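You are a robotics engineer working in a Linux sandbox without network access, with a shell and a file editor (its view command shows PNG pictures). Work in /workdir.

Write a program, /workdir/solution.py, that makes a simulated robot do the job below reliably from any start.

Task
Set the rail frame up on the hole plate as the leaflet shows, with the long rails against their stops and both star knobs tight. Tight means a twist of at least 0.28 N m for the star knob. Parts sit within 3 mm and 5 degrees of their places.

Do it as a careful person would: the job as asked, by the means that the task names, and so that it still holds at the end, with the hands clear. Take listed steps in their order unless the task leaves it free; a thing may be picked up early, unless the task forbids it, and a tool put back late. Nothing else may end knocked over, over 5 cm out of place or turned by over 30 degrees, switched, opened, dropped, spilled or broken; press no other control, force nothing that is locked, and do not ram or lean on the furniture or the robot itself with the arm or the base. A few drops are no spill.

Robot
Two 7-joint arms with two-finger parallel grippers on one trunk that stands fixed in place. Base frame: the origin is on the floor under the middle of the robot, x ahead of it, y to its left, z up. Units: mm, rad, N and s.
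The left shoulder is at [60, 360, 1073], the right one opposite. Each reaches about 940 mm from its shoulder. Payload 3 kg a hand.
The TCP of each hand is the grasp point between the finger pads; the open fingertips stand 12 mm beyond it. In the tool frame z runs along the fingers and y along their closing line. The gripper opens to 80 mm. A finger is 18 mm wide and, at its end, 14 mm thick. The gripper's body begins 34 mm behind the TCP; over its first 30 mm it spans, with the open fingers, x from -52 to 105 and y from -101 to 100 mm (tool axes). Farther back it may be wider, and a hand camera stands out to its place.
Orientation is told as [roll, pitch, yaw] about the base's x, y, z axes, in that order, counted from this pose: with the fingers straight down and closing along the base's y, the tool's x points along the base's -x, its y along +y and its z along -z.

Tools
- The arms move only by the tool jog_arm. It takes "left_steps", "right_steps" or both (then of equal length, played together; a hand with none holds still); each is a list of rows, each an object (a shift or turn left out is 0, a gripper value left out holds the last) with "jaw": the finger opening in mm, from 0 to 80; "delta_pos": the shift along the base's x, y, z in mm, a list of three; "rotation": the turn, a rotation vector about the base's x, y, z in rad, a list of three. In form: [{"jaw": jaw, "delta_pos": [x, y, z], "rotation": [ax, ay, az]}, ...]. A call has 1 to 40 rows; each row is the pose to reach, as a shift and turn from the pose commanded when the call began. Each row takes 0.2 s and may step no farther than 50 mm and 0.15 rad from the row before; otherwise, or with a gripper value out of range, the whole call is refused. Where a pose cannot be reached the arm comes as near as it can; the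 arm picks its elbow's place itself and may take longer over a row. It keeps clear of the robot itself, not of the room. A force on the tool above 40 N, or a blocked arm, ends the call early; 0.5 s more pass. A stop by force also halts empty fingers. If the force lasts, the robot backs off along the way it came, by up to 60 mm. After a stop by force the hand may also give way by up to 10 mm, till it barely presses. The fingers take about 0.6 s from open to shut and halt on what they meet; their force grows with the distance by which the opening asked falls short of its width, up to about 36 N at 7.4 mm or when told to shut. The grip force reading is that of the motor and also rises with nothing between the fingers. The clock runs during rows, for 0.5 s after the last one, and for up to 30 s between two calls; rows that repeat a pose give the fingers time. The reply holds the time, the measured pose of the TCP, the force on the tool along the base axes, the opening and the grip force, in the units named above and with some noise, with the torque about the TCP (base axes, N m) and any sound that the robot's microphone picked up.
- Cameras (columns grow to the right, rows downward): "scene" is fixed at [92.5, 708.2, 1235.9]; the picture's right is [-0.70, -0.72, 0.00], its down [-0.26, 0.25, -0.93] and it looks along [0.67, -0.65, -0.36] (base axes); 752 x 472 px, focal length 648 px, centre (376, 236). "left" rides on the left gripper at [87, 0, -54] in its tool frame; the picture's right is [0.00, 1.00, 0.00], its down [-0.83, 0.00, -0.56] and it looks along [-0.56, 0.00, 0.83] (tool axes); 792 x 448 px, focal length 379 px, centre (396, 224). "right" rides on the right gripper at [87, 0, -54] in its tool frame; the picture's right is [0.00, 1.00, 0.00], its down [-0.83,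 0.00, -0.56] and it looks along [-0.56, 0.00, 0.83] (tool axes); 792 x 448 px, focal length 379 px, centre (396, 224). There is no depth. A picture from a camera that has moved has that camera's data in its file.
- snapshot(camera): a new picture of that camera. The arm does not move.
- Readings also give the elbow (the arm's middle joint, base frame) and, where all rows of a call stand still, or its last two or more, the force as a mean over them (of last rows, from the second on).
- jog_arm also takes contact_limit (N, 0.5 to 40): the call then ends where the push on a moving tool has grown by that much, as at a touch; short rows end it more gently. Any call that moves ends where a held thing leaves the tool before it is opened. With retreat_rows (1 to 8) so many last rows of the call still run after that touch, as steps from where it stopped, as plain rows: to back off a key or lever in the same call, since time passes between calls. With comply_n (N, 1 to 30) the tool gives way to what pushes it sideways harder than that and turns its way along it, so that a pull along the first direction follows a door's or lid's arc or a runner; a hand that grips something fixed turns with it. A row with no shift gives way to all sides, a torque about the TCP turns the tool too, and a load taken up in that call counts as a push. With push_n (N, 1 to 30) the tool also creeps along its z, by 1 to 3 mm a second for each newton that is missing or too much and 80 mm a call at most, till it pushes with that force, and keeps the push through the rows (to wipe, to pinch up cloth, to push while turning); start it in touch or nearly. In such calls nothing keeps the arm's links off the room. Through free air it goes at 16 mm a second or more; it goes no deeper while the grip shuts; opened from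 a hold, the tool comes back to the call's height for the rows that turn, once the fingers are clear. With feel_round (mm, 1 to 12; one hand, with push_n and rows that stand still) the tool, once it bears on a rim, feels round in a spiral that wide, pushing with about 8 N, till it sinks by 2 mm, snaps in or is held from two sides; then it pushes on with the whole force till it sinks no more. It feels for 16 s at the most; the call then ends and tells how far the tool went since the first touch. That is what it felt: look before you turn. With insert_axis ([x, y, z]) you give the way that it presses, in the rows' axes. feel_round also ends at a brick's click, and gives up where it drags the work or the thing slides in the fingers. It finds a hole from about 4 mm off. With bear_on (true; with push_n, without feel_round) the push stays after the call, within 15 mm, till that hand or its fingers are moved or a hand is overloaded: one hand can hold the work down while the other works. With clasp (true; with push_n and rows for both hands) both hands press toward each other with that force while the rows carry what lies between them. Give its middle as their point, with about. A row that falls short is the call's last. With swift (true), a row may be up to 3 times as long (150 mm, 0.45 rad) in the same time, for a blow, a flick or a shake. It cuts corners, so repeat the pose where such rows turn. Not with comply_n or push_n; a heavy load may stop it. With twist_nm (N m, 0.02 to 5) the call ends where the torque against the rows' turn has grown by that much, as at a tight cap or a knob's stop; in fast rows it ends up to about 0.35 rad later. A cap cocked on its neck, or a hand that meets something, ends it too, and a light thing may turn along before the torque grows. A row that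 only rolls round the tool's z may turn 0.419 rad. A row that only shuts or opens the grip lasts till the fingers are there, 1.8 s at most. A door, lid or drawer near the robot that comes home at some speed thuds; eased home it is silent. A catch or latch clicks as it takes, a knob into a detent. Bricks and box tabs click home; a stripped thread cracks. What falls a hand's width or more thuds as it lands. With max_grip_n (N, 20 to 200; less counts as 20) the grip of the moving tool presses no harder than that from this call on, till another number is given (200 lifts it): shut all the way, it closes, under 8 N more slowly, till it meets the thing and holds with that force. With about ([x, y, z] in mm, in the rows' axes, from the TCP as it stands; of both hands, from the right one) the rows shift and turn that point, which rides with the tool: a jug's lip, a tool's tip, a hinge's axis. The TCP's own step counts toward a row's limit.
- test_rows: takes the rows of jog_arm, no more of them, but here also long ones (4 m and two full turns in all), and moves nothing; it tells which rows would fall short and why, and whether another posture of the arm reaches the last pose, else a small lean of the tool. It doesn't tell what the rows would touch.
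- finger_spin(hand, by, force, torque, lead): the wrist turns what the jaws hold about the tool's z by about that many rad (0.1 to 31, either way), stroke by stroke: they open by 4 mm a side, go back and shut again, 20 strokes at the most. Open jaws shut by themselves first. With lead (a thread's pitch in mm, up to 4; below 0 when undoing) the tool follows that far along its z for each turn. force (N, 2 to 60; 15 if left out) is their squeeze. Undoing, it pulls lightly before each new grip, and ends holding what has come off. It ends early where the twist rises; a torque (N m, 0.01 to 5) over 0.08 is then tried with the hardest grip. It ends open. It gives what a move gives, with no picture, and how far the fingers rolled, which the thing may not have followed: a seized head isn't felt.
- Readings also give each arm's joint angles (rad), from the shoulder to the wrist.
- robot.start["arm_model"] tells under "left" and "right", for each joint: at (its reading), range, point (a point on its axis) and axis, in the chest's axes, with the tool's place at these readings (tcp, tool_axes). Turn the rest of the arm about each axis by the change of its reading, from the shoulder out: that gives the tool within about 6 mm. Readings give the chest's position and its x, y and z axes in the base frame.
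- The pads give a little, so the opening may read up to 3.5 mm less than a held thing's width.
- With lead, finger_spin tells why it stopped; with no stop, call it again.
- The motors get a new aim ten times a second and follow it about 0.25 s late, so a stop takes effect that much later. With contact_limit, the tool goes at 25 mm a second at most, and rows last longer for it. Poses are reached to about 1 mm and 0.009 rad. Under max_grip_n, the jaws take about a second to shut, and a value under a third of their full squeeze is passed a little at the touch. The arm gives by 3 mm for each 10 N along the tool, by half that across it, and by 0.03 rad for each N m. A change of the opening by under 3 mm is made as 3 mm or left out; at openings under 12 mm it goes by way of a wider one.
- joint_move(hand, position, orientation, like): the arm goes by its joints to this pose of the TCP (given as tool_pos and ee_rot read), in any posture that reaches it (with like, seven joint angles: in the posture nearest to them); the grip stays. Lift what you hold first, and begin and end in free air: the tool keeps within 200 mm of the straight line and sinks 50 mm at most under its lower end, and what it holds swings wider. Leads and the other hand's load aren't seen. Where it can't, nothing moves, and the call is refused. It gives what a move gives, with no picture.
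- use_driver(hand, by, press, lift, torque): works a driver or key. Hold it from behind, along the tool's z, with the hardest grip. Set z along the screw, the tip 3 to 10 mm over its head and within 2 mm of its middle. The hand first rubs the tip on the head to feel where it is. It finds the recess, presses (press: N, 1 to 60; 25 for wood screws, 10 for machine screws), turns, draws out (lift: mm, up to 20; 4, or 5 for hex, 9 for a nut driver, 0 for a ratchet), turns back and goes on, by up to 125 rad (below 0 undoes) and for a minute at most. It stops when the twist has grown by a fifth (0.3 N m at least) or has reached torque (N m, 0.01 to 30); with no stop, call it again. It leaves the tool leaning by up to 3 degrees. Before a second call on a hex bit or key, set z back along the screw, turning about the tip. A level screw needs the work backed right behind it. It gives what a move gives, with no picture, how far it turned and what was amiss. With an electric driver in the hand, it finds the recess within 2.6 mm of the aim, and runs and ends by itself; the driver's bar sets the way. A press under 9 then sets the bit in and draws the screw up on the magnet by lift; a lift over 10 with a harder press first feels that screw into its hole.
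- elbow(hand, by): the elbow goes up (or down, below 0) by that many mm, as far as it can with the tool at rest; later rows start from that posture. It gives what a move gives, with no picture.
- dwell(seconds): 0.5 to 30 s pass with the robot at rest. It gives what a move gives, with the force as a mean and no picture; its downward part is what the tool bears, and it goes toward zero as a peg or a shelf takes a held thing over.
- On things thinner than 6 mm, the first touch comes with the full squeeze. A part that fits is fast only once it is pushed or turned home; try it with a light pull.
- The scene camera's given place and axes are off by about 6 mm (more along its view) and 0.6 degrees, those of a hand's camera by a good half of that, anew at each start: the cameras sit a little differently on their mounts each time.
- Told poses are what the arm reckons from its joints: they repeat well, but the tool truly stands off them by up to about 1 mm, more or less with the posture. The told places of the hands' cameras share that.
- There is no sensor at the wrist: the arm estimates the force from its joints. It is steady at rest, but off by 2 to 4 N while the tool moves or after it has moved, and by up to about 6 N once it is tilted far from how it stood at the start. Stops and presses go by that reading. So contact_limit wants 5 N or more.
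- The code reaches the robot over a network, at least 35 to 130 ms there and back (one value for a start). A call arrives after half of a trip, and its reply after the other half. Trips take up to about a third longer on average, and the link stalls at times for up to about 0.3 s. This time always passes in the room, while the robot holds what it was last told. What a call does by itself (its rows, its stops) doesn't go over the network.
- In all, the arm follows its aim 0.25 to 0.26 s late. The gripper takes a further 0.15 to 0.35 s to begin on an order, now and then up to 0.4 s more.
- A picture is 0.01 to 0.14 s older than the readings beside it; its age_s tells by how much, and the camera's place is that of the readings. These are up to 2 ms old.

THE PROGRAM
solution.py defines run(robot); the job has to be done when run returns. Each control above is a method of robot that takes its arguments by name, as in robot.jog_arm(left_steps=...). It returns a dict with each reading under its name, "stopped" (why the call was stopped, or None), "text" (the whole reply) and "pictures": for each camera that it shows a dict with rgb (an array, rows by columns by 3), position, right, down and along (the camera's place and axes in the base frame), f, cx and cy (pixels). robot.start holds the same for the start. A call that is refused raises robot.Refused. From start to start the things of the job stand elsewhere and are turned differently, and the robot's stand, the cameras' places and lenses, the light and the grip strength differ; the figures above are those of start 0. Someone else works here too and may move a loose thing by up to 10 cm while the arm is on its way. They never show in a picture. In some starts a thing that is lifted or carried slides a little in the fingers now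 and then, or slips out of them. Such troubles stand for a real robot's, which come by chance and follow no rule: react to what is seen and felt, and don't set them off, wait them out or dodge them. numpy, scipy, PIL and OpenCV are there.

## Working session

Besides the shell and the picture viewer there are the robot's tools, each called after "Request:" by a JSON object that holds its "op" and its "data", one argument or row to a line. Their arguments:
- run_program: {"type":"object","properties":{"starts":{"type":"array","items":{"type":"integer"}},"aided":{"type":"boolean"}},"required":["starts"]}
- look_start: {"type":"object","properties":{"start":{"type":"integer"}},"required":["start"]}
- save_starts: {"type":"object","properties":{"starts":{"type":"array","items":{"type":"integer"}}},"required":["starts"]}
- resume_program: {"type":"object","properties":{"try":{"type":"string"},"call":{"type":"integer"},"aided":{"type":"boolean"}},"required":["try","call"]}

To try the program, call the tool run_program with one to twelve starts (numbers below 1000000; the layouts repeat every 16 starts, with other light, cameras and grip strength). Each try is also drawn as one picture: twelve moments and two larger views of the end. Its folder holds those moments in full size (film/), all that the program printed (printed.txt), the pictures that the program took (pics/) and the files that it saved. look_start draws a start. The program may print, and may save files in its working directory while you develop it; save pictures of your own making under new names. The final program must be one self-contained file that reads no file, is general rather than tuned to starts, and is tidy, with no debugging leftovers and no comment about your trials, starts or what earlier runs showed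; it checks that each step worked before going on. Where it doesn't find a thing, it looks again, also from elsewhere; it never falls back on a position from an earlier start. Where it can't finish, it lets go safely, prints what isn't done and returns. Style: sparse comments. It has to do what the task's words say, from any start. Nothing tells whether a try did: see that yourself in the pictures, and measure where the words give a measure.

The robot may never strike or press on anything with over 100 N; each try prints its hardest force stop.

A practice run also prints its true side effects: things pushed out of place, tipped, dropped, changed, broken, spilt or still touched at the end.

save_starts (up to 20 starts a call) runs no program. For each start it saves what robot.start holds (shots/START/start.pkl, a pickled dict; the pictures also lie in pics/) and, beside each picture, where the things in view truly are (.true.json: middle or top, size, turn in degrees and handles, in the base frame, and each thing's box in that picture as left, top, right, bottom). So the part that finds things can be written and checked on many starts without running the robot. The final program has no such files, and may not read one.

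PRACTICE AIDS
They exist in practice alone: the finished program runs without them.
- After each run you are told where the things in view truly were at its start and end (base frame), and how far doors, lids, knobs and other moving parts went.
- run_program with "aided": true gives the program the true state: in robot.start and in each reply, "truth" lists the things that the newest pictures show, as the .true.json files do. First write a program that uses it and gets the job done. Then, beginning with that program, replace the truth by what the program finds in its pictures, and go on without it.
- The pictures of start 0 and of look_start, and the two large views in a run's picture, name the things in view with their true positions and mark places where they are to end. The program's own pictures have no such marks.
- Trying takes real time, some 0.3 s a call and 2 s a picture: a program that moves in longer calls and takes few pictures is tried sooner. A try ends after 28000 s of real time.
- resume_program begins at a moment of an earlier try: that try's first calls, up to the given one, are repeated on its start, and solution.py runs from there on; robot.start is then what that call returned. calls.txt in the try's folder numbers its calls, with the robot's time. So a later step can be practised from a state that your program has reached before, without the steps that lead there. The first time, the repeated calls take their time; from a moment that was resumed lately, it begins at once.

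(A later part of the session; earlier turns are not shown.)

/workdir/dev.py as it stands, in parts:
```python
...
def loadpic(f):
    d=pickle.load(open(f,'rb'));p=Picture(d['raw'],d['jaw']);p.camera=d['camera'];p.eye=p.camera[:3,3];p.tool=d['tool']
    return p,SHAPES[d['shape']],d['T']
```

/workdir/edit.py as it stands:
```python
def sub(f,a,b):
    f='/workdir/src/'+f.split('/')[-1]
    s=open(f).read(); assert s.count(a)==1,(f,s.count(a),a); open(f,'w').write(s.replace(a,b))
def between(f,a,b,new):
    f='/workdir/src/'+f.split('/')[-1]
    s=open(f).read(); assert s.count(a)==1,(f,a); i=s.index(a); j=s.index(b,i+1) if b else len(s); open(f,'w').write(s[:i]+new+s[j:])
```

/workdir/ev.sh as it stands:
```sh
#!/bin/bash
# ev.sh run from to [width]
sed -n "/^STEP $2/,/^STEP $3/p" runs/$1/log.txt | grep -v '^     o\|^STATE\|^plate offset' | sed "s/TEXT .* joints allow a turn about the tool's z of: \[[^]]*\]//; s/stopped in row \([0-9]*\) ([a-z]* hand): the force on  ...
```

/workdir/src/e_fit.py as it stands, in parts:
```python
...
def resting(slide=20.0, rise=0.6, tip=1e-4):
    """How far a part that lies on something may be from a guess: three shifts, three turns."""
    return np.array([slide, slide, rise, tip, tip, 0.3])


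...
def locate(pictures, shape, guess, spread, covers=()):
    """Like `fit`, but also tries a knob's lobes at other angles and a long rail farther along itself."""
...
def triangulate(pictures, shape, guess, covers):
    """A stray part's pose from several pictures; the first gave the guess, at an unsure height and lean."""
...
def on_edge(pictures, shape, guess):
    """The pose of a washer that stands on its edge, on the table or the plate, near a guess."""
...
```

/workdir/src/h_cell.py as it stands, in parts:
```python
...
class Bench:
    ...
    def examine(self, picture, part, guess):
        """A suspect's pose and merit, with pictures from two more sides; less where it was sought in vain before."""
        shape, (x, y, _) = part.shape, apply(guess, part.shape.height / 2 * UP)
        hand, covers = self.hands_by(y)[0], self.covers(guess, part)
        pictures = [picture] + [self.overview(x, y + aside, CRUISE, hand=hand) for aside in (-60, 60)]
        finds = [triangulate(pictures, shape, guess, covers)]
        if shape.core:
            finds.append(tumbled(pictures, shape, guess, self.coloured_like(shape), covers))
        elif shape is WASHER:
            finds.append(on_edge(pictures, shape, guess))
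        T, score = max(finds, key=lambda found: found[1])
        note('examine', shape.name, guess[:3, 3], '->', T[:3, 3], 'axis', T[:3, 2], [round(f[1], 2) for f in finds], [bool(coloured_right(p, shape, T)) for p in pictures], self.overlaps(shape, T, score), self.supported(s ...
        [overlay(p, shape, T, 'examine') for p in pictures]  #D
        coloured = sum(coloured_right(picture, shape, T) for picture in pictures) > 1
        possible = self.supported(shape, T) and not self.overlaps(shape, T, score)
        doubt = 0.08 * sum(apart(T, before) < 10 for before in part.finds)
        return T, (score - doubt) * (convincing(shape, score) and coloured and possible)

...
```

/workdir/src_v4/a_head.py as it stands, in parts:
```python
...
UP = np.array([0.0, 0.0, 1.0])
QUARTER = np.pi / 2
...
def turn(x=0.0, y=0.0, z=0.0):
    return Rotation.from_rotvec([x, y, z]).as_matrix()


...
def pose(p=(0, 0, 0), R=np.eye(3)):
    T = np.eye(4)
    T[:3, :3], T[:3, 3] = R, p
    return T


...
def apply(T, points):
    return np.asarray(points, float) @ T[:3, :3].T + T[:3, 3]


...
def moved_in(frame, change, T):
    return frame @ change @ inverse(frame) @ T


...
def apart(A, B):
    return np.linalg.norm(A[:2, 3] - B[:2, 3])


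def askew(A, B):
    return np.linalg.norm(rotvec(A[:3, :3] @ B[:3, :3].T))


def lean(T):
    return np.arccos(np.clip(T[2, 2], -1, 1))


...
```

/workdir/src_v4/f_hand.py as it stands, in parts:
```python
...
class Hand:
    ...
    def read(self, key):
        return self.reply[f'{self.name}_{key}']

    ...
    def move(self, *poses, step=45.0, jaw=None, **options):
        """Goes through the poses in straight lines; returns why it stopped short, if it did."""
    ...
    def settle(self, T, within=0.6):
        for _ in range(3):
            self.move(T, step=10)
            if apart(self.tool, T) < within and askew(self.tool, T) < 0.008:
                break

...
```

```bash
cd /workdir && cat t_case.py dev.py | head -80; sed -n 293,345p runs/021_start227/log.txt | cut -c1-200
```

```text
from dev import *
def block(run,step):
    L=open('runs/'+run+'/log.txt').read().split('\n')
    a=[i for i,l in enumerate(L) if l.startswith('STEP '+step)][0]
    b=([i for i,l in enumerate(L) if l.startswith('STEP') and i>a]+[len(L)])[0]
    return L[a:b]
def crop(f,at=None,w=330,h=240,show=True):
    p,shape,T=loadpic(f)
    im=draw(p,[(shape,T)] if show else [],1.5)
    u=(p.project(apply(T,shape.height/2*UP) if at is None else np.array(at,float))*1.5).astype(int)
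    x=int(np.clip(u[0]-w//2,0,im.shape[1]-w));y=int(np.clip(u[1]-h//2,0,im.shape[0]-h))
    return im[y:y+h,x:x+w].copy()
if __name__=='__main__':
  ims=[]
  for run,step,at in [('208','earth',(86,218,-4)),('210','earth',None),('212','earth',None),('214','earth',None),('215','earth',None),('218','earth',None),('223','earth',(73,222,-5)),('221','earth',None),('214','left short',(-60,-351,0)),('219','left short',None),('208','left star',None),('209','left star',(48,135,17)),('210','left star',(-26,372,0)),('219','right star',(-109,232,-11)),('221','right star',(154,247,-11)),('214','left washer',None),('208','right washer',None),('214','right washer',None),('217','far long',None),('219','near long',None)]:
    run='019_start'+run;B=block(run,step)
    fs=[l.strip() for l in B if l.strip().endswith(('examine_earth','examine_short','examine_star','examine_washer','examine_long'))]
    fs=['runs/%s/%s.pkl'%(run,f) for f in fs]
    if at is None: f=fs[1]
    else:
        def d(f):
            p,s,T=loadpic(f);return np.linalg.norm(p.project(np.array(at,float))-p.centre)
        f=min(fs[:24],key=d)
    im=crop(f,at);cv2.putText(im,run[-3:]+' '+step,(3,14),0,0.5,(255,255,0),1);ims.append(im)
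  grid(ims,5,'tmp/s.png')
import glob,json,sys,time,re
import numpy as np, cv2
from PIL import Image
import geo
for _f in sorted(glob.glob('/workdir/src/[a-w]_*.py')): exec(compile(open(_f).read(),_f,'exec'))
np.set_printoptions(precision=2,suppress=True,linewidth=160)
def cals(run):
    out={}
    for l in open(run+'/printed.txt'):
        m=re.match(r'CAL (\w+) (\[.*?\]) (\[.*?\]) (\S+) (\S+)',l)
        if m: out[m[1]]=(np.array(eval(m[2])),pose(eval(m[3]),turn(z=float(m[4]))))
    return out
def draw(pic,items,scale=2,gam=0.7):
    im=(255*(pic.raw['rgb']/255)**gam).astype(np.uint8)
    im=cv2.resize(im,None,fx=scale,fy=scale,interpolation=cv2.INTER_CUBIC)
    for shape,T,*rest in items:
        p,n,s,_=seen_edges(pic,shape,T)
        for u in (pic.project(p)+0.5)*scale-0.5:
            cv2.circle(im,(int(round(u[0]*16)),int(round(u[1]*16))),12,(255,0,255),-1,cv2.LINE_AA,4)
        if rest:
            u=pic.project(apply(T,[0,0,shape.height]))*scale
            cv2.putText(im,rest[0],(int(u[0])-20,int(u[1])),0,0.5,(255,255,0),1,cv2.LINE_AA)
    return im
def grid(ims,cols,out):
    h=max(i.shape[0] for i in ims);w=max(i.shape[1] for i in ims)
    M=np.zeros((h*((len(ims)+cols-1)//cols),w*cols,3),np.uint8)
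    for k,i in enumerate(ims): M[k//cols*h:k//cols*h+i.shape[0],k%cols*w:k%cols*w+i.shape[1]]=i
    Image.fromarray(M).save(out)
import pickle
SHAPES={s.name:s for s in (PIN,POST,WASHER,KNOB,SHORT_RAIL,LONG_RAIL,BAR)}
def note(*a): pass
def overlay(*a): pass
def loadpic(f):
    d=pickle.load(open(f,'rb'));p=Picture(d['raw'],d['jaw']);p.camera=d['camera'];p.eye=p.camera[:3,3];p.tool=d['tool']
    return p,SHAPES[d['shape']],d['T']
DROP short rail [ -64.17 -120.2   106.28]
  462.1 r jog 2  [ -64.17 -120.3   106.68] F [0.3, 0.9, -0.6] jaw 47.5 0.0  
   TRUTH long frame rail [-194.  215.  -13.] -93.0 tilt 0
   TRUTH short frame rail [ -84. -171.   20.] -13.0 tilt 90
   TRUTH long frame rail [-188. -200.  -13.] -91.0 tilt 0
   TRUTH short frame rail [  47. -295.  -13.] -9.0 tilt 0
SETBACK DROP short rail
  465.6 r jog 2  [ -64.07 -119.6   134.88] F [-0.3, 1.8, -1.4] jaw 47.5 0.1  
  467.1 r jog 5  [ -93.97 -120.81  190.08] F [-0.3, 1.5, -1.4] jaw 79.5 0.0  
refind washer [ -68.32 -390.95  -17.98] [-0.3  -0.17 -0.02] 0.45 True
     o028_refind_washer
  470.6 r jog 5  [-112.67 -234.98  134.85] F [-1.7, 2.8, 1.8] jaw 79.5 0.2  
  472.3 r jog 5  [-111.87 -113.19  134.89] F [-2.9, -1.6, 0.6] jaw 79.5 0.1  
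examine short rail [ -82.42 -175.14  -18.9 ] -> [ -83.   -170.57   -2.02] axis [ 0. -0.  1.] [np.float64(0.24)] [True, True, True] False True
     o029_examine_short
     o030_examine_short
     o031_examine_short
  474.7 r jog 5  [-112.53 -236.25  135.14] F [-0.7, 2.4, -0.8] jaw 79.5 0.1  
  476.3 r jog 5  [-112.19 -114.02  134.96] F [0.5, -0.4, 1.1] jaw 79.5 0.1  
examine short rail [ -82.39 -175.25  -19.28] -> [ -83.11 -170.5    -2.21] axis [ 0. -0.  1.] [np.float64(0.22)] [True, True, True] False True
     o032_examine_short
     o033_examine_short
     o034_examine_short
  478.8 r jog 5  [-201.97 -151.63  135.52] F [0.1, 1.6, 1.1] jaw 79.5 0.0  
  480.4 r jog 5  [-201.66  -30.87  134.58] F [-0.3, 0.2, 0.1] jaw 79.5 0.1  
examine short rail [-169.97  -90.85   -3.3 ] -> [-186.53  -83.75  -28.25] axis [0. 0. 1.] [np.float64(0.4)] [True, True, True] True True
     o035_examine_short
     o036_examine_short
     o037_examine_short
  482.9 r jog 6  [ -80.22 -150.88  190.21] F [-1.0, 1.1, -0.8] jaw 79.5 0.1  
refind short rail [  47.85 -294.52  -27.73] [0.4  0.17 0.13] 0.74 True
refind washer [ -68.02 -391.2   -17.99] [ 0.3  -0.25 -0.01] 0.4 True
     o038_refind_washer
  486.2 r jog 5  [-200.22 -149.67  190.11] F [1.4, 0.3, 0.5] jaw 79.5 0.1  
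refind long rail [-188.43 -199.84  -27.3 ] [-0.33 -0.02  0.59] 0.78 True
refind washer [ -68.13 -391.04  -17.96] [-0.11  0.16  0.03] 0.68 True
  489.1 r jog 3  [-208.84 -169.93  134.96] F [-0.4, 0.7, 0.6] jaw 79.5 0.0  
  490.7 r jog 5  [-210.06  -49.68  134.62] F [-0.6, -1.6, -0.8] jaw 79.5 0.0  
examine short rail [-194.47 -109.77   47.64] -> [-196.49 -108.09   32.3 ] axis [ 1.   -0.02 -0.03] [np.float64(0.51)] [True, True, True] False False
     o039_examine_short
     o040_examine_short
     o041_examine_short
  493.4 r jog 8  [-211.59 -279.46  135.55] F [-0.2, 2.7, -0.1] jaw 79.5 0.0  
  495.0 r jog 5  [-211.49 -159.47  135.  ] F [-0.5, 0.5, 0.7] jaw 79.5 0.0  
examine short rail [-196.53 -219.24   46.5 ] -> [-197.95 -227.63   34.6 ] axis [ 1.   -0.01 -0.04] [np.float64(0.63)] [True, True, True] False False
     o042_examine_short
     o043_examine_short
     o044_examine_short
  496.6 r jog 2  [-210.18 -199.88  135.22] F [-0.4, 1.5, 1.2] jaw 79.5 0.0  
  498.2 r jog 5  [-210.04  -79.57  134.37] F [-0.5, -1.6, 0.1] jaw 79.5 0.1  
examine short rail [-195.1  -139.68   47.15] -> [-196.42 -128.1    34.67] axis [ 1.   -0.02 -0.03] [np.float64(0.58)] [True, True, True] False False
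     o045_examine_short
     o046_examine_short
```

```bash
cd /workdir && cat > tmp/e.py <<'EOF'
import sys; sys.path.insert(0,'/workdir')
from edit import *
sub('h_cell.py',"""            finds.append(on_edge(pictures, shape, guess))
""","""            finds.append(on_edge(pictures, shape, guess))
        else:
            middle = finds[0][0] @ pose(shape.height / 2 * UP)
            roll = QUARTER if lean(middle) < 0.8 else np.arctan2(-middle[2, 1], middle[2, 2])
            finds.append(triangulate(pictures, shape, moved_in(middle, pose(R=turn(x=roll)), finds[0][0]), covers))
""")
sub('f_hand.py',"""            self.move(T, step=10)
            if apart(self.tool, T) < within and askew(self.tool, T) < 0.008:
""","""            touched = self.move(T, step=10, contact_limit=14)
            if touched or apart(self.tool, T) < within and askew(self.tool, T) < 0.008:
""")
EOF
python tmp/e.py; cat > t_side.py <<'EOF'
from t_case import *
import glob
for run in sorted(glob.glob('runs/02[01]_*'))+sorted(glob.glob('runs/019_*')):
  L=open(run+'/log.txt').read().split('\n');n=0
  for i,l in enumerate(L):
    if l.startswith(('examine short','examine clamp','examine long')):
        n+=1
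        if n>4: break
        fs=[run+'/%s.pkl'%L[i+k].strip() for k in (1,2,3)]
        P=[loadpic(f)[0] for f in fs];_,shape,T=loadpic(fs[0])
        middle=T@pose(shape.height/2*UP)
        roll=QUARTER if lean(middle)<0.8 else np.arctan2(-middle[2,1],middle[2,2])
        g=moved_in(middle,pose(R=turn(x=roll)),T)
        T2,s=triangulate(P,shape,g,[])
        s1=locate(P,shape,T,resting(3,3,0.1))[1]
        print(run[5:],shape.name,'first',apply(T,shape.height/2*UP).round(),round(lean(T),2),round(s1,2),'| rolled lean',round(lean(g),2),apply(T2,shape.height/2*UP).round(),round(lean(T2),2),round(s,2),'<<<' if s>s1 else '',flush=True)
EOF
python t_side.py
```

```text
020_start321 short rail first [  73. -230.  -13.] 0.0 0.85 | rolled lean 1.57 [  73. -229.  -14.] 1.76 0.43 
020_start321 short rail first [  73. -230.  -13.] 0.0 0.84 | rolled lean 1.57 [  73. -230.  -13.] 1.83 0.4 
020_start321 short rail first [-125.   56.   33.] 0.11 0.2 | rolled lean 1.66 [-138.   57.   14.] 1.71 0.65 <<<
020_start321 short rail first [  67. -216.    3.] 0.08 0.22 | rolled lean 1.5 [  70. -217.    4.] 1.81 0.28 <<<
020_start324 short rail first [ -80. -245.  -13.] 0.0 0.84 | rolled lean 1.57 [ -79. -245.  -13.] 1.83 0.44 
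020_start330 long rail first [67. -7. 16.] 0.0 0.78 | rolled lean 1.57 [71. -5. 11.] 1.61 0.65 
020_start331 short rail first [  59. -316.  -13.] 0.0 0.87 | rolled lean 1.57 [  59. -316.  -15.] 1.77 0.55 
021_start220 short rail first [-105. -263.  -13.] 0.0 0.82 | rolled lean 1.57 [-105. -263.  -13.] 1.83 0.45 
021_start220 long rail first [-100. -271.  -13.] 0.0 0.87 | rolled lean 1.57 [-101. -272.  -12.] 2.37 0.45 
021_start220 clamp bar first [  32. -372.  -11.] 0.0 0.72 | rolled lean 1.57 [  31. -371.   -8.] 2.45 0.49 
021_start222 short rail first [ -55. -268.  -14.] 0.0 0.86 | rolled lean 1.57 [ -55. -269.  -15.] 1.75 0.67 
021_start222 short rail first [  20. -148.   15.] 0.0 0.9 | rolled lean 1.57 [  20. -148.   15.] 1.85 0.54 
021_start222 clamp bar first [  15. -111.   40.] 0.05 0.91 | rolled lean 1.55 [  15. -114.   36.] 1.83 0.65 
021_start225 short rail first [ -89. -229.  -14.] 0.0 0.82 | rolled lean 1.57 [ -90. -230.  -14.] 1.84 0.49 
021_start225 short rail first [ -89. -248.  -14.] 0.0 0.84 | rolled lean 1.57 [ -89. -248.  -13.] 1.83 0.49 
021_start225 short rail first [  70. -247.  -14.] 0.0 0.83 | rolled lean 1.57 [  70. -247.  -14.] 1.84 0.52 
021_start225 long rail first [-176.  -10.  -13.] 0.0 0.68 | rolled lean 1.57 [-171.  -10.  -17.] 1.56 0.54 
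021_start226 short rail first [  40. -311.  -14.] 0.0 0.89 | rolled lean 1.57 [  40. -313.  -16.] 1.74 0.68 
021_start226 short rail first [ 122. -295.  -13.] 0.0 0.82 | rolled lean 1.57 [ 122. -296.  -15.] 1.74 0.59 
021_start226 clamp bar first [  53. -174.   12.] 1.59 0.75 | rolled lean 0.0 [  53. -172.   12.] 0.77 0.31 
021_start226 clamp bar first [  85. -428.  -13.] 0.0 0.74 | rolled lean 1.57 [  83. -428.   -9.] 2.44 0.49 
021_start227 short rail first [ -83. -171.   13.] 0.0 0.25 | rolled lean 1.57 [ -84. -171.   21.] 1.57 0.54 <<<
021_start227 short rail first [ -83. -171.   13.] 0.0 0.25 | rolled lean 1.57 [ -84. -171.   20.] 1.57 0.57 <<<
021_start227 short rail first [-187.  -84.  -13.] 0.0 0.41 | rolled lean 1.57 [-183.  -84.  -18.] 1.64 0.52 <<<
021_start227 short rail first [-182. -108.   32.] 1.6 0.51 | rolled lean 0.0 [-183. -103.   17.] 0.23 0.25 
021_start228 short rail first [ -79. -244.  -13.] 0.0 0.92 | rolled lean 1.57 [ -80. -246.  -14.] 1.74 0.68 
021_start228 short rail first [ -36. -117.   15.] 0.0 0.85 | rolled lean 1.57 [ -36. -118.   16.] 1.84 0.57 
021_start228 clamp bar first [  52. -390.  -11.] 0.0 0.84 | rolled lean 1.57 [  51. -391.   -8.] 2.47 0.52 
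021_start229 short rail first [  38. -241.  -13.] 0.0 0.9 | rolled lean 1.57 [  38. -242.  -16.] 1.75 0.54 
021_start229 clamp bar first [  16. -346.  -21.] 0.0 0.72 | rolled lean 1.57 [  16. -345.  -23.] 2.15 0.5 
021_start230 short rail first [  60. -268.  -13.] 0.0 0.9 | rolled lean 1.57 [  60. -269.  -15.] 1.74 0.67 
021_start230 long rail first [-228.  111.  -13.] 0.0 0.86 | rolled lean 1.57 [-229.  111.  -13.] 1.88 0.61 
021_start230 clamp bar first [  20. -402.  -35.] 1.81 0.62 | rolled lean 0.0 [  18. -405.  -30.] 0.0 0.24 
021_start230 clamp bar first [  39. -405.    1.] 1.7 0.26 | rolled lean 0.05 [  39. -406.    3.] 0.87 0.17 
021_start231 short rail first [ -61. -255.  -13.] 0.0 0.88 | rolled lean 1.57 [ -60. -254.  -14.] 1.77 0.57 
021_start231 long rail first [  48. -174.   15.] 0.0 0.83 | rolled lean 1.57 [  51. -175.   11.] 1.66 0.68 
021_start231 clamp bar first [  72. -290.  -22.] 0.0 0.83 | rolled lean 1.57 [  72. -288.  -24.] 2.05 0.5 
021_start232 short rail first [  12. -118.   15.] 0.0 0.89 | rolled lean 1.57 [  13. -118.   14.] 1.82 0.59 
021_start232 long rail first [-192.  210.  -13.] 0.02 0.86 | rolled lean 1.59 [-188.  210.  -17.] 1.6 0.66 
021_start232 clamp bar first [ 120. -415.  -12.] 0.0 0.87 | rolled lean 1.57 [ 119. -415.  -11.] 2.31 0.52 
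021_start237 short rail first [ -13. -111.   15.] 0.0 0.88 | rolled lean 1.57 [ -13. -111.   14.] 1.84 0.53 
021_start237 clamp bar first [  44. -333.  -22.] 0.05 0.76 | rolled lean 1.52 [  43. -333.  -21.] 2.25 0.45 
021_start239 short rail first [ -71. -268.  -13.] 0.0 0.85 | rolled lean 1.57 [ -71. -269.  -14.] 1.78 0.69 
021_start239 clamp bar first [ 7. 21. 36.] 0.0 0.83 | rolled lean 1.57 [ 5. 21. 37.] 2.28 0.49 
019_start208 short rail first [ -72. -258.  -13.] 0.0 0.9 | rolled lean 1.57 [ -72. -259.  -14.] 1.75 0.68 
019_start208 short rail first [ -26. -272.  -14.] 0.0 0.87 | rolled lean 1.57 [ -26. -273.  -15.] 1.77 0.5 
019_start208 long rail first [  68. -115.   15.] 0.0 0.8 | rolled lean 1.57 [  72. -114.   11.] 1.62 0.66 
019_start209 short rail first [  70. -247.  -13.] 0.0 0.89 | rolled lean 1.57 [  70. -247.  -13.] 1.83 0.48 
019_start209 short rail first [  96. -308.    0.] 1.69 0.49 | rolled lean 0.26 [  96. -308.    1.] 0.29 0.89 <<<
019_start209 short rail first [  96. -308.    0.] 0.28 0.81 | rolled lean 1.46 [  96. -308.   -2.] 1.7 0.49 
019_start209 long rail first [-147.  -10.   26.] 0.06 0.34 | rolled lean 1.56 [-143.  -28.   43.] 1.56 0.63 <<<
019_start210 short rail first [ -63. -303.  -14.] 0.0 0.9 | rolled lean 1.57 [ -63. -303.  -15.] 1.78 0.69 
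019_start210 short rail first [ -63. -299.  -13.] 0.0 0.9 | rolled lean 1.57 [ -63. -300.  -14.] 1.78 0.69 
019_start212 short rail first [ -79. -246.  -14.] 0.0 0.88 | rolled lean 1.57 [ -79. -247.  -16.] 1.75 0.67 
019_start212 short rail first [  76. -234.  -13.] 0.0 0.87 | rolled lean 1.57 [  77. -235.  -14.] 1.77 0.61 
019_start212 clamp bar first [ 144. -527.  -13.] 0.0 0.86 | rolled lean 1.57 [ 145. -527.  -13.] 2.25 0.49 
019_start212 clamp bar first [ 144. -527.  -12.] 0.0 0.86 | rolled lean 1.57 [ 144. -527.  -12.] 2.27 0.51 
019_start213 short rail first [-40.   4.  14.] 0.0 0.86 | rolled lean 1.57 [-40.   3.  13.] 1.8 0.68 
019_start213 long rail first [-195. -120.  -13.] 0.0 0.87 | rolled lean 1.57 [-191. -119.  -17.] 1.61 0.71 
019_start214 short rail first [-174.   68.  -25.] 0.0 0.32 | rolled lean 1.57 [-167.   58.  -12.] 1.59 0.47 <<<
019_start214 short rail first [ -70. -373.    8.] 0.08 0.24 | rolled lean 1.65 [ -73. -377.  -11.] 1.95 0.42 <<<
019_start214 short rail first [-143.  -84.   30.] 0.13 0.3 | rolled lean 1.61 [-141.  -88.   35.] 1.63 0.61 <<<
019_start214 short rail first [-203. -103.  -16.] 0.18 0.31 | rolled lean 1.75 [-204. -103.  -20.] 2.76 0.26 
019_start215 short rail first [  26. -300.  -11.] 0.06 0.88 | rolled lean 1.53 [  26. -300.  -12.] 1.75 0.5 
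019_start215 long rail first [-169.  171.  -13.] 0.0 0.84 | rolled lean 1.57 [-166.  172.  -17.] 1.61 0.6 
019_start215 clamp bar first [  37. -185.    6.] 0.0 0.94 | rolled lean 1.57 [  37. -189.    1.] 1.8 0.63 
019_start215 clamp bar first [  37. -185.    6.] 0.0 0.94 | rolled lean 1.57 [  35. -185.    7.] 2.29 0.5 
019_start217 short rail first [ -77. -262.  -13.] 0.0 0.82 | rolled lean 1.57 [ -77. -261.  -14.] 1.76 0.53 
019_start217 long rail first [-225. -169.   -4.] 0.14 0.39 | rolled lean 1.71 [-229. -169.  -12.] 1.61 0.64 <<<
019_start217 long rail first [-225. -169.   -4.] 0.16 0.38 | rolled lean 1.73 [-228. -170.   -7.] 1.57 0.67 <<<
019_start217 long rail first [-221. -169.   -1.] 0.14 0.43 | rolled lean 1.43 [-228. -171.   -9.] 1.55 0.56 <<<
019_start218 short rail first [  16. -212.   16.] 0.04 0.82 | rolled lean 1.61 [  16. -213.   16.] 1.91 0.52 
019_start218 short rail first [  42. -257.  -14.] 0.0 0.86 | rolled lean 1.57 [  41. -258.  -14.] 1.75 0.63 
019_start218 clamp bar first [  6. -22.  37.] 0.0 0.55 | rolled lean 1.57 [  4. -22.  38.] 2.24 0.44 
019_start219 short rail first [-174. -288.  -16.] 0.1 0.38 | rolled lean 1.59 [-170. -286.  -14.] 1.61 0.35 
019_start219 short rail first [-203. -137.  -15.] 0.12 0.34 | rolled lean 1.69 [-197. -137.  -14.] 1.61 0.34 
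019_start219 short rail first [-174.  191.  -18.] 0.05 0.32 | rolled lean 1.62 [-168.  181.   -9.] 1.59 0.51 <<<
019_start219 short rail first [-149.  -26.    5.] 1.5 0.33 | rolled lean 0.12 [-151.  -25.    4.] 0.28 0.18 
019_start221 short rail first [  61. -245.  -12.] 0.0 0.86 | rolled lean 1.57 [  61. -246.  -13.] 1.79 0.49 
019_start223 short rail first [-21. -32.  15.] 0.0 0.8 | rolled lean 1.57 [-21. -33.  14.] 1.78 0.58 
019_start223 long rail first [ -46. -268.   -9.] 0.25 0.82 | rolled lean 1.82 [ -44. -265.  -15.] 1.84 0.71 
019_start223 long rail first [-212.  157.  -13.] 0.0 0.89 | rolled lean 1.57 [-208.  156.  -17.] 1.58 0.71 
019_start223 long rail first [-201.  157.  -13.] 0.02 0.9 | rolled lean 1.58 [-197.  157.  -17.] 1.59 0.74 
```

```bash
cd /workdir && for r in runs/020_*; do echo $r $(grep -c . $r/log.txt) $(tail -1 $r/calls.txt | cut -c1-60); grep -h 'Setback\|Stopped' $r/printed.txt; done; ./ev.sh 021_start226 'right star' 'the last' 170 | head -90
```

```text
runs/020_start320 718 551 1419.2 s jog_arm
Setback: the star knob is not on its stud.
runs/020_start321 2130 1575 2889.5 s jog_arm
Setback: there is no way to grip the short rail.
Setback: there is no way to grip the short rail.
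Setback: there is no way to grip the short rail.
Setback: there is no way to grip the short rail.
Setback: there is no way to grip the short rail.
Setback: the short rail could not be taken.
Stopped: it failed six times. Not done: right short rail, far long rail, near long rail, long rails against their stops, left clamp bar, right clamp bar, left washer, right washer, long rails still against their stops, left star knob, right star knob, the last check.
runs/020_start322 632 488 1233.4 s jog_arm
runs/020_start323 644 495 1310.2 s jog_arm
runs/020_start324 683 530 1349.0 s jog_arm
runs/020_start325 1329 1056 2273.5 s jog_arm
Setback: the washer slipped out of the fingers.
Setback: there is no way to grip the washer.
Setback: there is no way to grip the washer.
runs/020_start326 622 478 1272.0 s jog_arm
runs/020_start327 655 505 1303.0 s jog_arm
runs/020_start328 663 506 1280.0 s jog_arm
runs/020_start329 622 477 1213.3 s jog_arm
runs/020_start330 684 525 1344.8 s jog_arm
Setback: the long rail stuck on its way.
Setback: the long rail could not be gripped at its end.
runs/020_start331 633 490 1304.4 s jog_arm
STEP right star knob 1143
 1145.0 l jog 2 [ 0.14 75.16 135.21] F [1.9, -0.4, -2.0] jaw 62.4 0.1 
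 1149.8 l jog 21 [ 75.97 425.94 42.51] F [3.8, -1.7, -0.9] jaw 52.5 0.1 
refind star knob [ 76.72 425.9 -28.52] [ 0.08 0.09 -0.48] 0.64 True
 1151.3 l jog 4 [ 77.34 426.06 21.17] F [3.2, -0.4, -1.9] jaw 52.5 0.0 
 1153.0 l jog 6 c9.0 [ 76.34 425.66 0.17] F [1.5, -0.4, -1.3] jaw 52.5 0.0 
 1154.9 l jog 2 [ 76.64 425.76 0.57] F [1.4, -0.1, 1.0] jaw 40.3 39.5 
 1156.4 l jog 5 [ 76.24 425.86 26.97] F [-0.3, -1.9, -4.1] jaw 40.3 40.0 
 1160.0 l jog 15 [-47.58 216.85 81.07] F [2.0, -2.5, -4.8] jaw 40.3 39.7 
DROP star knob [-47.58 216.85 81.07]
 1161.1 l jog 2 [-47.58 216.95 81.07] F [2.1, -2.4, -4.3] jaw 50.2 0.1 
 TRUTH star knob [ 0. 75. 67.] -167.0 tilt 0
SETBACK DROP star knob
 1164.8 l jog 3 [-47.68 216.85 134.77] F [1.7, 0.3, -2.7] jaw 50.2 0.1 
 1166.4 l jog 5 [-77.48 216.89 189.87] F [2.0, -1.7, -3.6] jaw 80.0 0.0 
 1168.4 l jog 3 [-71.69 160.96 134.97] F [1.5, 0.2, -2.8] jaw 80.0 0.1 
 1170.2 l jog 5 [-72.16 281.17 135.33] F [0.0, -0.2, -4.8] jaw 80.0 0.0 
examine star knob [-41.83 220.8 -5. ] -> [-41.28 214.66 6.72] axis [-0.08 0.85 -0.51] [np.float64(0.3), np.float64(0.51)] [True, True, True] False True
 1178.1 l jog 5 [-71.2 176.62 134.44] F [1.2, 0.0, -4.5] jaw 80.0 0.1 
 1179.8 l jog 5 [-71.52 298.4 135.35] F [0.5, 0.3, -4.8] jaw 80.0 0.0 
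examine star knob [-41.1 237.94 -25.09] -> [-41.17 215.16 6.88] axis [-0.12 0.81 -0.57] [np.float64(0.35), np.float64(0.56)] [True, True, True] False True
 1189.5 l jog 25 [-41.52 218.96 53.98] F [1.4, -0.2, -2.9] jaw 33.0 0.0 
refind star knob [-40.62 213.77 6.34] [ 0.55 -1.39 -0.54] 0.44 True
 1191.1 l jog 2 [-40.74 219.05 52.84] F [1.3, -0.8, -1.6] jaw 33.0 0.1 
refind star knob [-40.04 213.16 6.09] [ 0.57 -0.61 -0.24] 0.5 True
 1192.9 l jog 2 [-39.91 217.51 53.46] F [0.3, -1.6, -2.2] jaw 33.0 0.2 
refind star knob [-40.26 213.1 5.87] [-0.22 -0.06 -0.22] 0.49 True
 1195.0 l jog 3 [-39.8 218.08 52.09] F [0.2, -1.0, -2.7] jaw 33.0 0.0 
refind star knob [-40.6 213.11 5.79] [-0.34 0.01 -0.08] 0.42 True
 1196.7 l jog 2 [-40.79 217.5 52.96] F [1.1, -2.0, -1.7] jaw 33.0 0.2 
refind star knob [-40.51 213.05 5.63] [ 0.09 -0.06 -0.15] 0.47 True
 1198.6 l jog 2 [-40.36 218.53 52.53] F [1.1, -0.7, -1.7] jaw 33.0 0.1 
refind star knob [-40.56 213.17 5.74] [-0.05 0.12 0.1 ] 0.48 True
 1200.6 l jog 3 [-41.04 217.77 53.15] F [-0.2, -0.4, -2.2] jaw 33.0 0.0 
refind star knob [-40.48 213.17 5.56] [ 0.08 0. -0.18] 0.45 True
 1202.7 l jog 3 [-39.66 217.66 51.68] F [-1.8, -2.1, -2.6] jaw 33.0 0.1 
refind star knob [-40.5 212.89 5.81] [-0.02 -0.29 0.25] 0.47 True
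 1204.4 l jog 2 [-40.11 218.1 53.03] F [-0.6, -2.5, -1.5] jaw 33.0 0.1 
refind star knob [-40.51 213.04 5.59] [-0.01 0.16 -0.22] 0.44 True
 1206.3 l jog 2 [-40.33 217.57 52.07] F [0.1, -1.8, -2.3] jaw 33.0 0.0 
refind star knob [-40.42 213.16 5.75] [0.08 0.11 0.16] 0.52 True
SETBACK the star knob could not be taken
 1208.2 l jog 2 [-39.78 218.13 52.33] F [0.6, -1.0, -1.8] jaw 33.0 0.0 
refind star knob [-40.37 213.24 5.81] [0.05 0.08 0.06] 0.45 True
 1209.7 l jog 4 [-40.24 217.64 31.25] F [0.9, -0.5, -0.4] jaw 33.0 0.1 
 1211.4 l jog 6 c9.0 [-40.14 217.84 10.45] F [1.6, 0.5, -0.7] jaw 33.0 0.0 
 1212.6 l jog 2 [-40.14 217.74 10.55] F [1.8, 0.3, -0.7] jaw 20.5 40.2 
 1214.1 l jog 5 [-39.84 217.94 37.45] F [-0.3, -0.9, -0.7] jaw 20.5 40.4 
grip star knob [-1.22 0.02 0.95] [-0.21 41.52 -2.78] 0.64 0.67
meeting [-70.93 2.79 99.09] [ 0.12 -0.79 -0.61] [-74.05 -25.94 115. ] [ 0.12 0.79 -0.61] (np.float64(586.4779330552166), np.float64(-1.5242979202604618)) (np.float64(561.
 1223.5 l jog 40 [-71.39 2.79 99.01] F [1.0, -0.8, -2.4] jaw 20.5 39.7 
 1232.2 r jog 40 [ -98.9 -140.71 196.81] F [-1.2, -1.4, -0.1] jaw 52.8 0.0 
 1233.4 r jog 3 [ -90.99 -128.12 193.81] F [-1.2, -2.1, -2.1] jaw 52.8 0.1 
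 1235.3 r jog 7 [-78.53 -48.53 133.71] F [-1.6, -2.2, 1.9] jaw 52.8 0.1 
 1237.4 r jog 7 c9.0 [-74.51 -26.45 114.88] F [-0.4, -3.4, 0.5] jaw 52.8 0.0 
 1239.2 r jog 2 [-74.31 -26.55 114.98] F [-0.2, -4.0, 0.8] jaw 40.3 40.1 
 1240.6 l jog 2 [-71.39 2.69 99.11] F [-0.4, 0.6, -2.1] jaw 31.4 0.1 
 1242.1 l jog 5 [-74.36 26.79 117.11] F [-0.1, 0.8, -1.9] jaw 31.4 0.1 
 1243.6 l jog 5 [-87.24 105.71 177.11] F [2.2, -0.7, -2.3] jaw 31.4 0.2 
 1247.8 l jog 18 [-310.16 489.95 260.11] F [1.1, -1.3, -2.9] jaw 31.4 0.1 
 1253.6 r jog 26 [ 0.35 -74.52 108.08] F [0.1, -1.0, 1.7] jaw 40.3 39.4 
grip star knob [1.35 0.05 0.14] [ -0.5 -12.83 0.81] 0.62 0.65
 1255.2 r jog 2 [ 2.01 -74.64 99.66] F [0.9, 1.5, 2.2] jaw 40.3 39.7 
 1257.2 r jog 12 c6 [ 0.61 -74.94 92.26] F [1.1, -6.5, 1.3] jaw 40.3 40.0 TOUCH8
knob base [ -1.3 -75.57 58.91]
 1303.2 r fin 0 {'by': 14, 'force': 20, 'torque': 0.5, 'lead': 1.5} [ 0.61 -74.74 89.16] F [-0.8, -0.9, 2.4] jaw 61.4 0.0 
 TEXT fingers rolled: 13.998 | strokes: 5
knob [ 0. -75.57 55.64] 1.712 0.62 [0. 0. 0.]
 1308.2 r jog 21 [ 0.48 -74.84 88.93] F [1.1, -1.0, 0.9] jaw 61.4 0.1 
 1309.4 r jog 3 c9.0 [ 0.38 -75.04 84.83] F [1.6, -0.1, 0.7] jaw 61.4 0.0 
 1365.1 r fin 0 {'by': 14, 'force': 20, 'torque': 0.5, 'lead': 1.5} [ 0.07 -75.34 81.33] F [1.2, -1.0, 0.5] jaw 61.4 0.1 
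 TEXT fingers rolled: 13.998 | strokes: 6
knob [ 0.32 -75.15 52.01] 2.06 0.68 [-0.09 -0.09 0. ]
 1369.3 r jog 17 [ 0.15 -75.7 81.22] F [0.1, -0.7, 0.9] jaw 61.4 0.0 
 1370.3 r jog 2 c9.0 [ -0.45 -74.9 81.22] F [2.0, 0.1, 1.5] jaw 61.4 0.1 
 1431.4 r fin 0 {'by': 14, 'force': 20, 'torque': 0.5, 'lead': 1.5} [ -0.15 -75.5 78.62] F [1.7, -0.5, 0.1] jaw 61.4 0.0 the twist at the wrist rose to the torque asked f
 TEXT fingers rolled: 10.193 | strokes: 7 | stopped: the twist at the wrist rose to the torque asked for
knob [ -0.17 -74.89 49.84] 1.63 0.59 [0. 0. 0.]
 1432.8 r jog 3 [ -0.14 -75.5 78.67] F [1.8, -2.1, 1.3] jaw 61.4 0.1 
 1433.7 r jog 2 c9.0 [ -0.14 -75.6 78.57] F [1.9, -2.1, 1.3] jaw 61.4 0.0 
 1435.6 r jog 2 {'max_grip_n': 200} [ -0.24 -75.6 78.37] F [6.2, 2.2, 1.2] jaw 40.0 40.2 
 1439.1 r jog 15 [ -0.04 -75. 78.47] F [-4.5, -0.4, 2.2] jaw 40.6 40.1 
 twist [0.06, -0.16, 0.88]
 1440.5 r jog 2 [ -0.04 -75. 78.57] F [-1.6, 1.2, 0.0] jaw 61.4 0.0 
knob [ -0.12 -74.89 49.78] 1.364 0.61 [-0.12 -0.07 0. ]
 1442.2 r jog 5 [ -0.1 -75.24 78.55] F [0.7, 1.8, 1.0] jaw 61.4 0.0 
 1443.2 r jog 2 c9.0 [ -0.3 -74.74 78.85] F [0.3, 0.2, 0.2] jaw 61.4 0.2 
 1445.0 r jog 2 {'max_grip_n': 200} [ -0.3 -74.84 78.55] F [2.0, 2.3, 1.4] jaw 40.0 40.2 
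 1448.7 r jog 15 [ 0.2 -74.84 78.45] F [0.0, 0.3, 2.0] jaw 40.3 40.2 
 twist [0.21, -0.15, 1.55]
```

```bash
cd /workdir && sed -n 121,262p runs/021_start222/log.txt | grep -v '^     o\|TEXT' | cut -c1-170
```

```text
DROP stop pin [ 18.73 214.16  72.54]
  190.6 l jog 2  [ 18.73 213.96  72.74] F [1.6, 0.6, -1.5] jaw 32.6 0.0  
   TRUTH stop pin [109. 217.   1.] -86.0 tilt 180
SETBACK DROP stop pin
  194.6 l jog 3  [ 19.03 214.16 135.24] F [0.5, 0.5, -0.9] jaw 32.6 0.2  
  195.8 l jog 3  [-11.87 213.24 189.54] F [2.7, -0.5, -1.2] jaw 79.9 0.0  
refind stop pin [ 12.62 289.58 -22.11] [ 0.    0.22 -0.05] 0.69 True
refind stop pin [  7.94 339.38 -22.13] [ 0.18  0.16 -0.07] 0.77 True
refind earth post [ 62.49 294.14 -22.07] [ 0.01 -0.06 -0.07] 0.62 True
refind star knob [-73.57 450.79 -28.17] [-0.29 -0.14 -0.07] 0.72 True
refind star knob [  3.03 434.89 -28.12] [ 0.01  0.25 -0.08] 0.68 True
  198.0 l jog 5  [ 75.18 154.12 134.82] F [0.2, 0.6, -0.8] jaw 79.9 0.1  
  199.8 l jog 5  [ 75.14 273.83 134.99] F [0.4, -0.3, 0.1] jaw 79.9 0.1  
examine stop pin [104.96 213.38 -39.  ] -> [109.17 217.3   28.93] axis [ 0. -0. -1.] [np.float64(0.42), np.float64(0.59)] [True, True, True] False True
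  205.3 l jog 9  [105.77 215.29  69.65] F [0.9, 0.3, -3.5] jaw 26.9 0.1  
refind stop pin [109.13 216.96  29.1 ] [-0.04 -0.34  0.17] 0.63 True
  206.9 l jog 4  [106.07 215.    46.9 ] F [-0.3, -0.3, -1.0] jaw 26.9 0.0  
  208.6 l jog 5 {'contact_limit': 9.0} [105.67 215.2   27.  ] F [0.9, 0.0, -0.8] jaw 26.9 0.0  
  210.0 l jog 2  [105.67 215.3   27.  ] F [0.9, 0.4, -0.9] jaw 15.5 39.7  
  211.6 l jog 5  [105.47 215.8   54.1 ] F [0.4, 1.0, -3.1] jaw 15.5 39.4  
grip stop pin [-0.86 -0.2   0.97] [   0.02 -225.49    0.22] 0.48 0.52
meeting [-69.5   -2.61  99.83] [ 0.12 -0.79 -0.6 ] [-63.37 -47.16 101.02] [ 0.12  0.79 -0.6 ] (np.float64(590.2031025910269), np.float64(1.3887107178521854)) (np.float64(
  219.0 l jog 28  [-69.16  -3.33  99.25] F [0.5, 2.6, -5.3] jaw 15.5 39.8  
  227.6 r jog 40  [ -93.45 -170.53  182.92] F [-1.0, -0.8, -2.4] jaw 36.0 0.1  
  229.0 r jog 4  [ -80.02 -150.25  177.92] F [-0.1, -0.6, -3.4] jaw 36.0 0.1  
  230.9 r jog 6  [-66.41 -71.87 117.92] F [-0.6, -1.0, -2.8] jaw 36.0 0.0  
  233.1 r jog 7 {'contact_limit': 9.0} [-63.44 -48.1  100.72] F [-0.3, -1.3, -3.4] jaw 36.0 0.1  
  234.6 r jog 2  [-63.84 -48.4  100.52] F [-3.0, -2.1, -3.4] jaw 24.7 40.1  
  235.8 l jog 2  [-69.16  -3.03 100.15] F [2.3, 2.3, -4.0] jaw 26.5 0.1  
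  237.4 l jog 5  [-72.38  20.97 117.45] F [1.0, 1.4, -3.6] jaw 26.5 0.1  
  239.1 l jog 5  [-85.33 100.56 177.25] F [2.6, 0.9, -3.5] jaw 26.5 0.0  
  247.8 l jog 40  [-309.47  490.12  259.55] F [0.7, 0.7, -1.6] jaw 26.5 0.1  
  254.5 r jog 30  [-99.61 -24.85  60.02] F [0.1, -1.5, -0.5] jaw 24.5 39.8  
grip stop pin [ 0.84 -0.75  2.3 ] [ -0.05 247.33   0.1 ] 0.27 0.32
plate offset [-0.07  0.07  0.  ]
  256.4 r jog 3  [-99.84 -25.2   52.61] F [2.0, -0.4, 2.8] jaw 24.3 39.8  
  258.0 r jog 8 {'contact_limit': 9.0} [-100.34  -25.3    52.71] F [0.6, -0.3, 0.1] jaw 24.3 39.5 stopped in row 5 (right hand): the force on the tool changed by as much 
  259.0 r jog 2  [-100.44  -26.4    56.51] F [-1.1, -1.8, -1.0] jaw 24.3 39.6  
grip stop pin [-0.  -0.3 -0.5] [  0.47 155.14   0.01] 0.35 0.4
plate offset [ 0.09 -0.04  0.  ]
  261.0 r jog 3  [-100.03  -25.69   51.6 ] F [-2.2, -0.7, 0.3] jaw 24.3 40.0  
  263.0 r jog 7 {'contact_limit': 9.0} [-98.23 -25.4   43.7 ] F [0.4, 0.3, 5.2] jaw 24.1 40.3  
  264.2 r jog 3  [-100.33  -26.59   54.1 ] F [0.1, -1.4, -0.7] jaw 24.1 40.1  
grip stop pin [-0.1   0.72  0.77] [   7.43 -194.43    0.82] 0.24 0.46
plate offset [-0.04 -0.14  0.  ]
  266.1 r jog 3  [-101.29  -26.54   49.69] F [-1.3, -1.3, -0.7] jaw 24.1 39.7  
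  267.1 r jog 2  [-101.79  -25.24   50.19] F [-1.7, -1.5, -1.1] jaw 24.1 39.7  
  268.2 r jog 2  [-100.59  -25.24   49.69] F [-1.4, -1.7, -0.8] jaw 24.1 40.3  
  270.2 r jog 7 {'contact_limit': 9.0} [-100.49  -25.44   47.39] F [-1.2, -2.1, -1.0] jaw 24.1 39.6 stopped in row 7 (right hand): the force on the tool changed by as muc
  271.7 r jog 5 {'contact_limit': 9.0} [-99.99 -25.44  46.39] F [-0.4, -1.5, -1.2] jaw 24.1 40.2 stopped in row 5 (right hand): the force on the tool changed by as much a
  273.0 r jog 3  [-99.69 -25.44  57.29] F [-0.1, -1.0, -0.6] jaw 24.1 40.1  
grip stop pin [-0.45  0.   -0.14] [ 2.48 -1.37 -0.01] 0.44 0.47
plate offset [0.19 0.19 0.  ]
  274.6 r jog 2  [-99.33 -24.38  50.5 ] F [-0.6, -1.3, -0.1] jaw 24.1 39.9  
  275.6 r jog 2  [-98.83 -25.68  49.5 ] F [-0.8, -1.3, 0.0] jaw 24.1 40.3  
  276.7 r jog 2  [-98.53 -24.28  49.5 ] F [-1.0, -1.7, 0.2] jaw 24.1 40.0  
  278.7 r jog 6 {'contact_limit': 9.0} [-98.13 -24.58  46.2 ] F [-1.5, -1.4, -0.5] jaw 24.1 40.4 stopped in row 6 (right hand): the force on the tool changed by as much a
  280.3 r jog 5 {'contact_limit': 9.0} [-97.63 -24.28  45.1 ] F [-1.3, -1.0, -0.7] jaw 24.1 40.2 stopped in row 5 (right hand): the force on the tool changed by as much a
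  281.6 r jog 3  [-100.03  -25.27   57.9 ] F [-0.8, -0.8, -0.7] jaw 24.1 40.5  
grip stop pin [-1.04  0.05  1.08] [ -0.07 -13.26  -0.04] 0.39 0.5
plate offset [0.01 0.15 0.  ]
  283.3 r jog 2  [-104.38  -26.15   47.98] F [-0.4, -0.4, -0.9] jaw 24.1 40.1  
  285.1 r jog 6 {'contact_limit': 9.0} [-102.28  -25.66   44.38] F [-0.2, -1.6, 6.1] jaw 24.1 39.9  
  286.4 r jog 3  [-102.88  -26.36   51.58] F [-2.5, -0.8, -0.7] jaw 24.1 39.9  
grip stop pin [ 0.71 -0.23  0.5 ] [  2.4  148.48  -0.07] 0.41 0.53
plate offset [-0.09 -0.04  0.  ]
  288.2 r jog 3  [-97.81 -24.17  48.21] F [-2.4, -0.4, 0.6] jaw 24.1 40.0  
  289.2 r jog 2  [-98.81 -26.07  47.91] F [-1.9, -1.0, 0.0] jaw 24.1 40.3  
  290.3 r jog 2  [-98.21 -24.97  48.61] F [-2.2, -0.8, 0.1] jaw 24.1 40.1  
  292.3 r jog 7 {'contact_limit': 9.0} [-97.91 -24.87  40.81] F [-1.9, -2.3, 4.4] jaw 24.1 40.3  
  293.5 r jog 3  [-100.81  -25.46   53.01] F [-1.4, -2.2, -0.8] jaw 24.1 40.0  
SETBACK the stop pin does not go into its place
  295.7 r jog 7  [-100.61  -25.86   56.51] F [-2.2, -1.8, -0.6] jaw 24.1 39.9  
grip stop pin [-0.17  0.22  1.11] [ -1.76 -62.22  -0.13] 0.25 0.41
plate offset [0.18 0.12 0.  ]
  297.4 r jog 2  [-101.    -25.38   46.64] F [-1.5, -1.0, -1.3] jaw 24.1 40.1  
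  299.2 r jog 6 {'contact_limit': 9.0} [-99.9  -24.99  41.64] F [1.1, -2.5, 6.4] jaw 24.1 40.1  
  300.4 r jog 3  [-101.4   -25.58   50.64] F [-0.8, -1.5, 0.0] jaw 24.1 40.5  
grip stop pin [-0.08  0.   -0.08] [ 0.23 -2.65  0.  ] 0.46 0.49
plate offset [-0.14 -0.19  0.  ]
  302.1 r jog 2  [-101.61  -25.31   47.13] F [-1.4, -1.1, 0.5] jaw 24.1 40.1  
  304.1 r jog 7 {'contact_limit': 9.0} [-100.51  -25.21   40.43] F [0.5, -1.8, 5.4] jaw 24.1 40.4  
  305.3 r jog 3  [-101.51  -26.01   51.73] F [-0.9, -2.2, -0.7] jaw 24.1 40.2  
grip stop pin [-0.18 -0.09 -0.14] [ 0.27 -2.61  0.02] 0.46 0.49
plate offset [0.09 0.15 0.  ]
  307.1 r jog 2  [-101.77  -25.05   47.29] F [-1.4, -1.4, -0.5] jaw 24.1 40.4  
  308.1 r jog 2  [-102.97  -26.64   47.49] F [-0.9, -2.6, -0.5] jaw 24.1 40.1  
  309.9 r jog 2  [-102.07  -24.94   47.99] F [-1.2, -2.0, 0.0] jaw 24.1 39.9  
  312.0 r jog 7 {'contact_limit': 9.0} [-102.07  -25.14   40.59] F [-0.6, -1.5, 3.3] jaw 24.1 39.5  
  313.2 r jog 3  [-101.17  -25.45   51.59] F [0.3, -1.6, -0.6] jaw 24.1 39.9  
grip stop pin [-0.15  0.04 -0.15] [ 1.32 -3.9  -0.02] 0.47 0.5
plate offset [0.04 0.16 0.  ]
  314.9 r jog 2  [-100.12  -25.63   47.53] F [0.2, -0.9, -1.1] jaw 24.1 39.7  
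  316.9 r jog 7 {'contact_limit': 9.0} [-99.62 -25.23  40.53] F [0.0, -2.7, 2.4] jaw 24.1 40.1  
  318.2 r jog 3  [-102.42  -25.32   52.03] F [0.4, -2.1, -1.5] jaw 24.1 39.5  
grip stop pin [-0.02  0.01 -0.1 ] [-0.01 -1.44 -0.  ] 0.4 0.43
plate offset [0.17 0.05 0.  ]
  319.8 r jog 2  [-103.47  -25.97   48.03] F [-1.0, -2.4, -2.2] jaw 24.1 40.8  
  321.9 r jog 7 {'contact_limit': 9.0} [-103.27  -25.07   40.53] F [-0.4, -2.0, 1.8] jaw 24.1 39.1  
  323.1 r jog 3  [-101.37  -25.27   53.23] F [-0.6, -1.6, -0.8] jaw 24.1 39.8  
grip stop pin [-0.02  0.   -0.03] [-0.46 -2.58 -0.01] 0.44 0.47
plate offset [0.18 0.04 0.  ]
  324.8 r jog 2  [-98.69 -25.83  46.86] F [-1.2, -1.9, -0.5] jaw 24.1 39.7  
  325.8 r jog 2  [-98.09 -25.33  47.56] F [-0.9, -1.4, -1.0] jaw 24.1 40.0  
  327.8 r jog 7 {'contact_limit': 9.0} [-98.59 -24.93  40.26] F [-1.0, -3.0, 3.1] jaw 24.1 39.3  
  329.2 r jog 3  [-101.59  -25.62   52.76] F [-0.4, -0.1, 0.9] jaw 24.1 39.9  
SETBACK the stop pin does not go into its place
  331.1 r jog 6  [-101.59  -25.22   55.76] F [-1.3, -0.4, -0.3] jaw 24.1 40.3  
grip stop pin [0.02 0.03 0.05] [-1.61 -2.68 -0.02] 0.45 0.48
plate offset [ 0.   -0.07  0.  ]
  332.7 r jog 2  [-100.93  -25.56   47.23] F [-0.3, -1.2, -1.3] jaw 24.1 39.6  
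  334.6 r jog 6 {'contact_limit': 9.0} [-101.33  -25.25   40.33] F [-0.7, -1.3, 3.3] jaw 24.1 39.8  
  335.8 r jog 3  [-101.83  -26.05   52.63] F [-0.2, -1.3, -1.4] jaw 24.1 39.8  
grip stop pin [-0.21 -0.1  -0.32] [ 0.48 -4.19  0.03] 0.46 0.49
plate offset [-0.02 -0.05  0.  ]
  337.5 r jog 2  [-101.55  -25.05   48.43] F [-0.7, -0.8, -1.0] jaw 24.1 40.3  
  339.5 r jog 7 {'contact_limit': 9.0} [-100.85  -25.45   40.33] F [-0.3, -1.0, 2.1] jaw 24.1 40.0  
  340.7 r jog 3  [-101.85  -25.85   52.83] F [-0.3, -1.0, -1.3] jaw 24.1 40.2  
```

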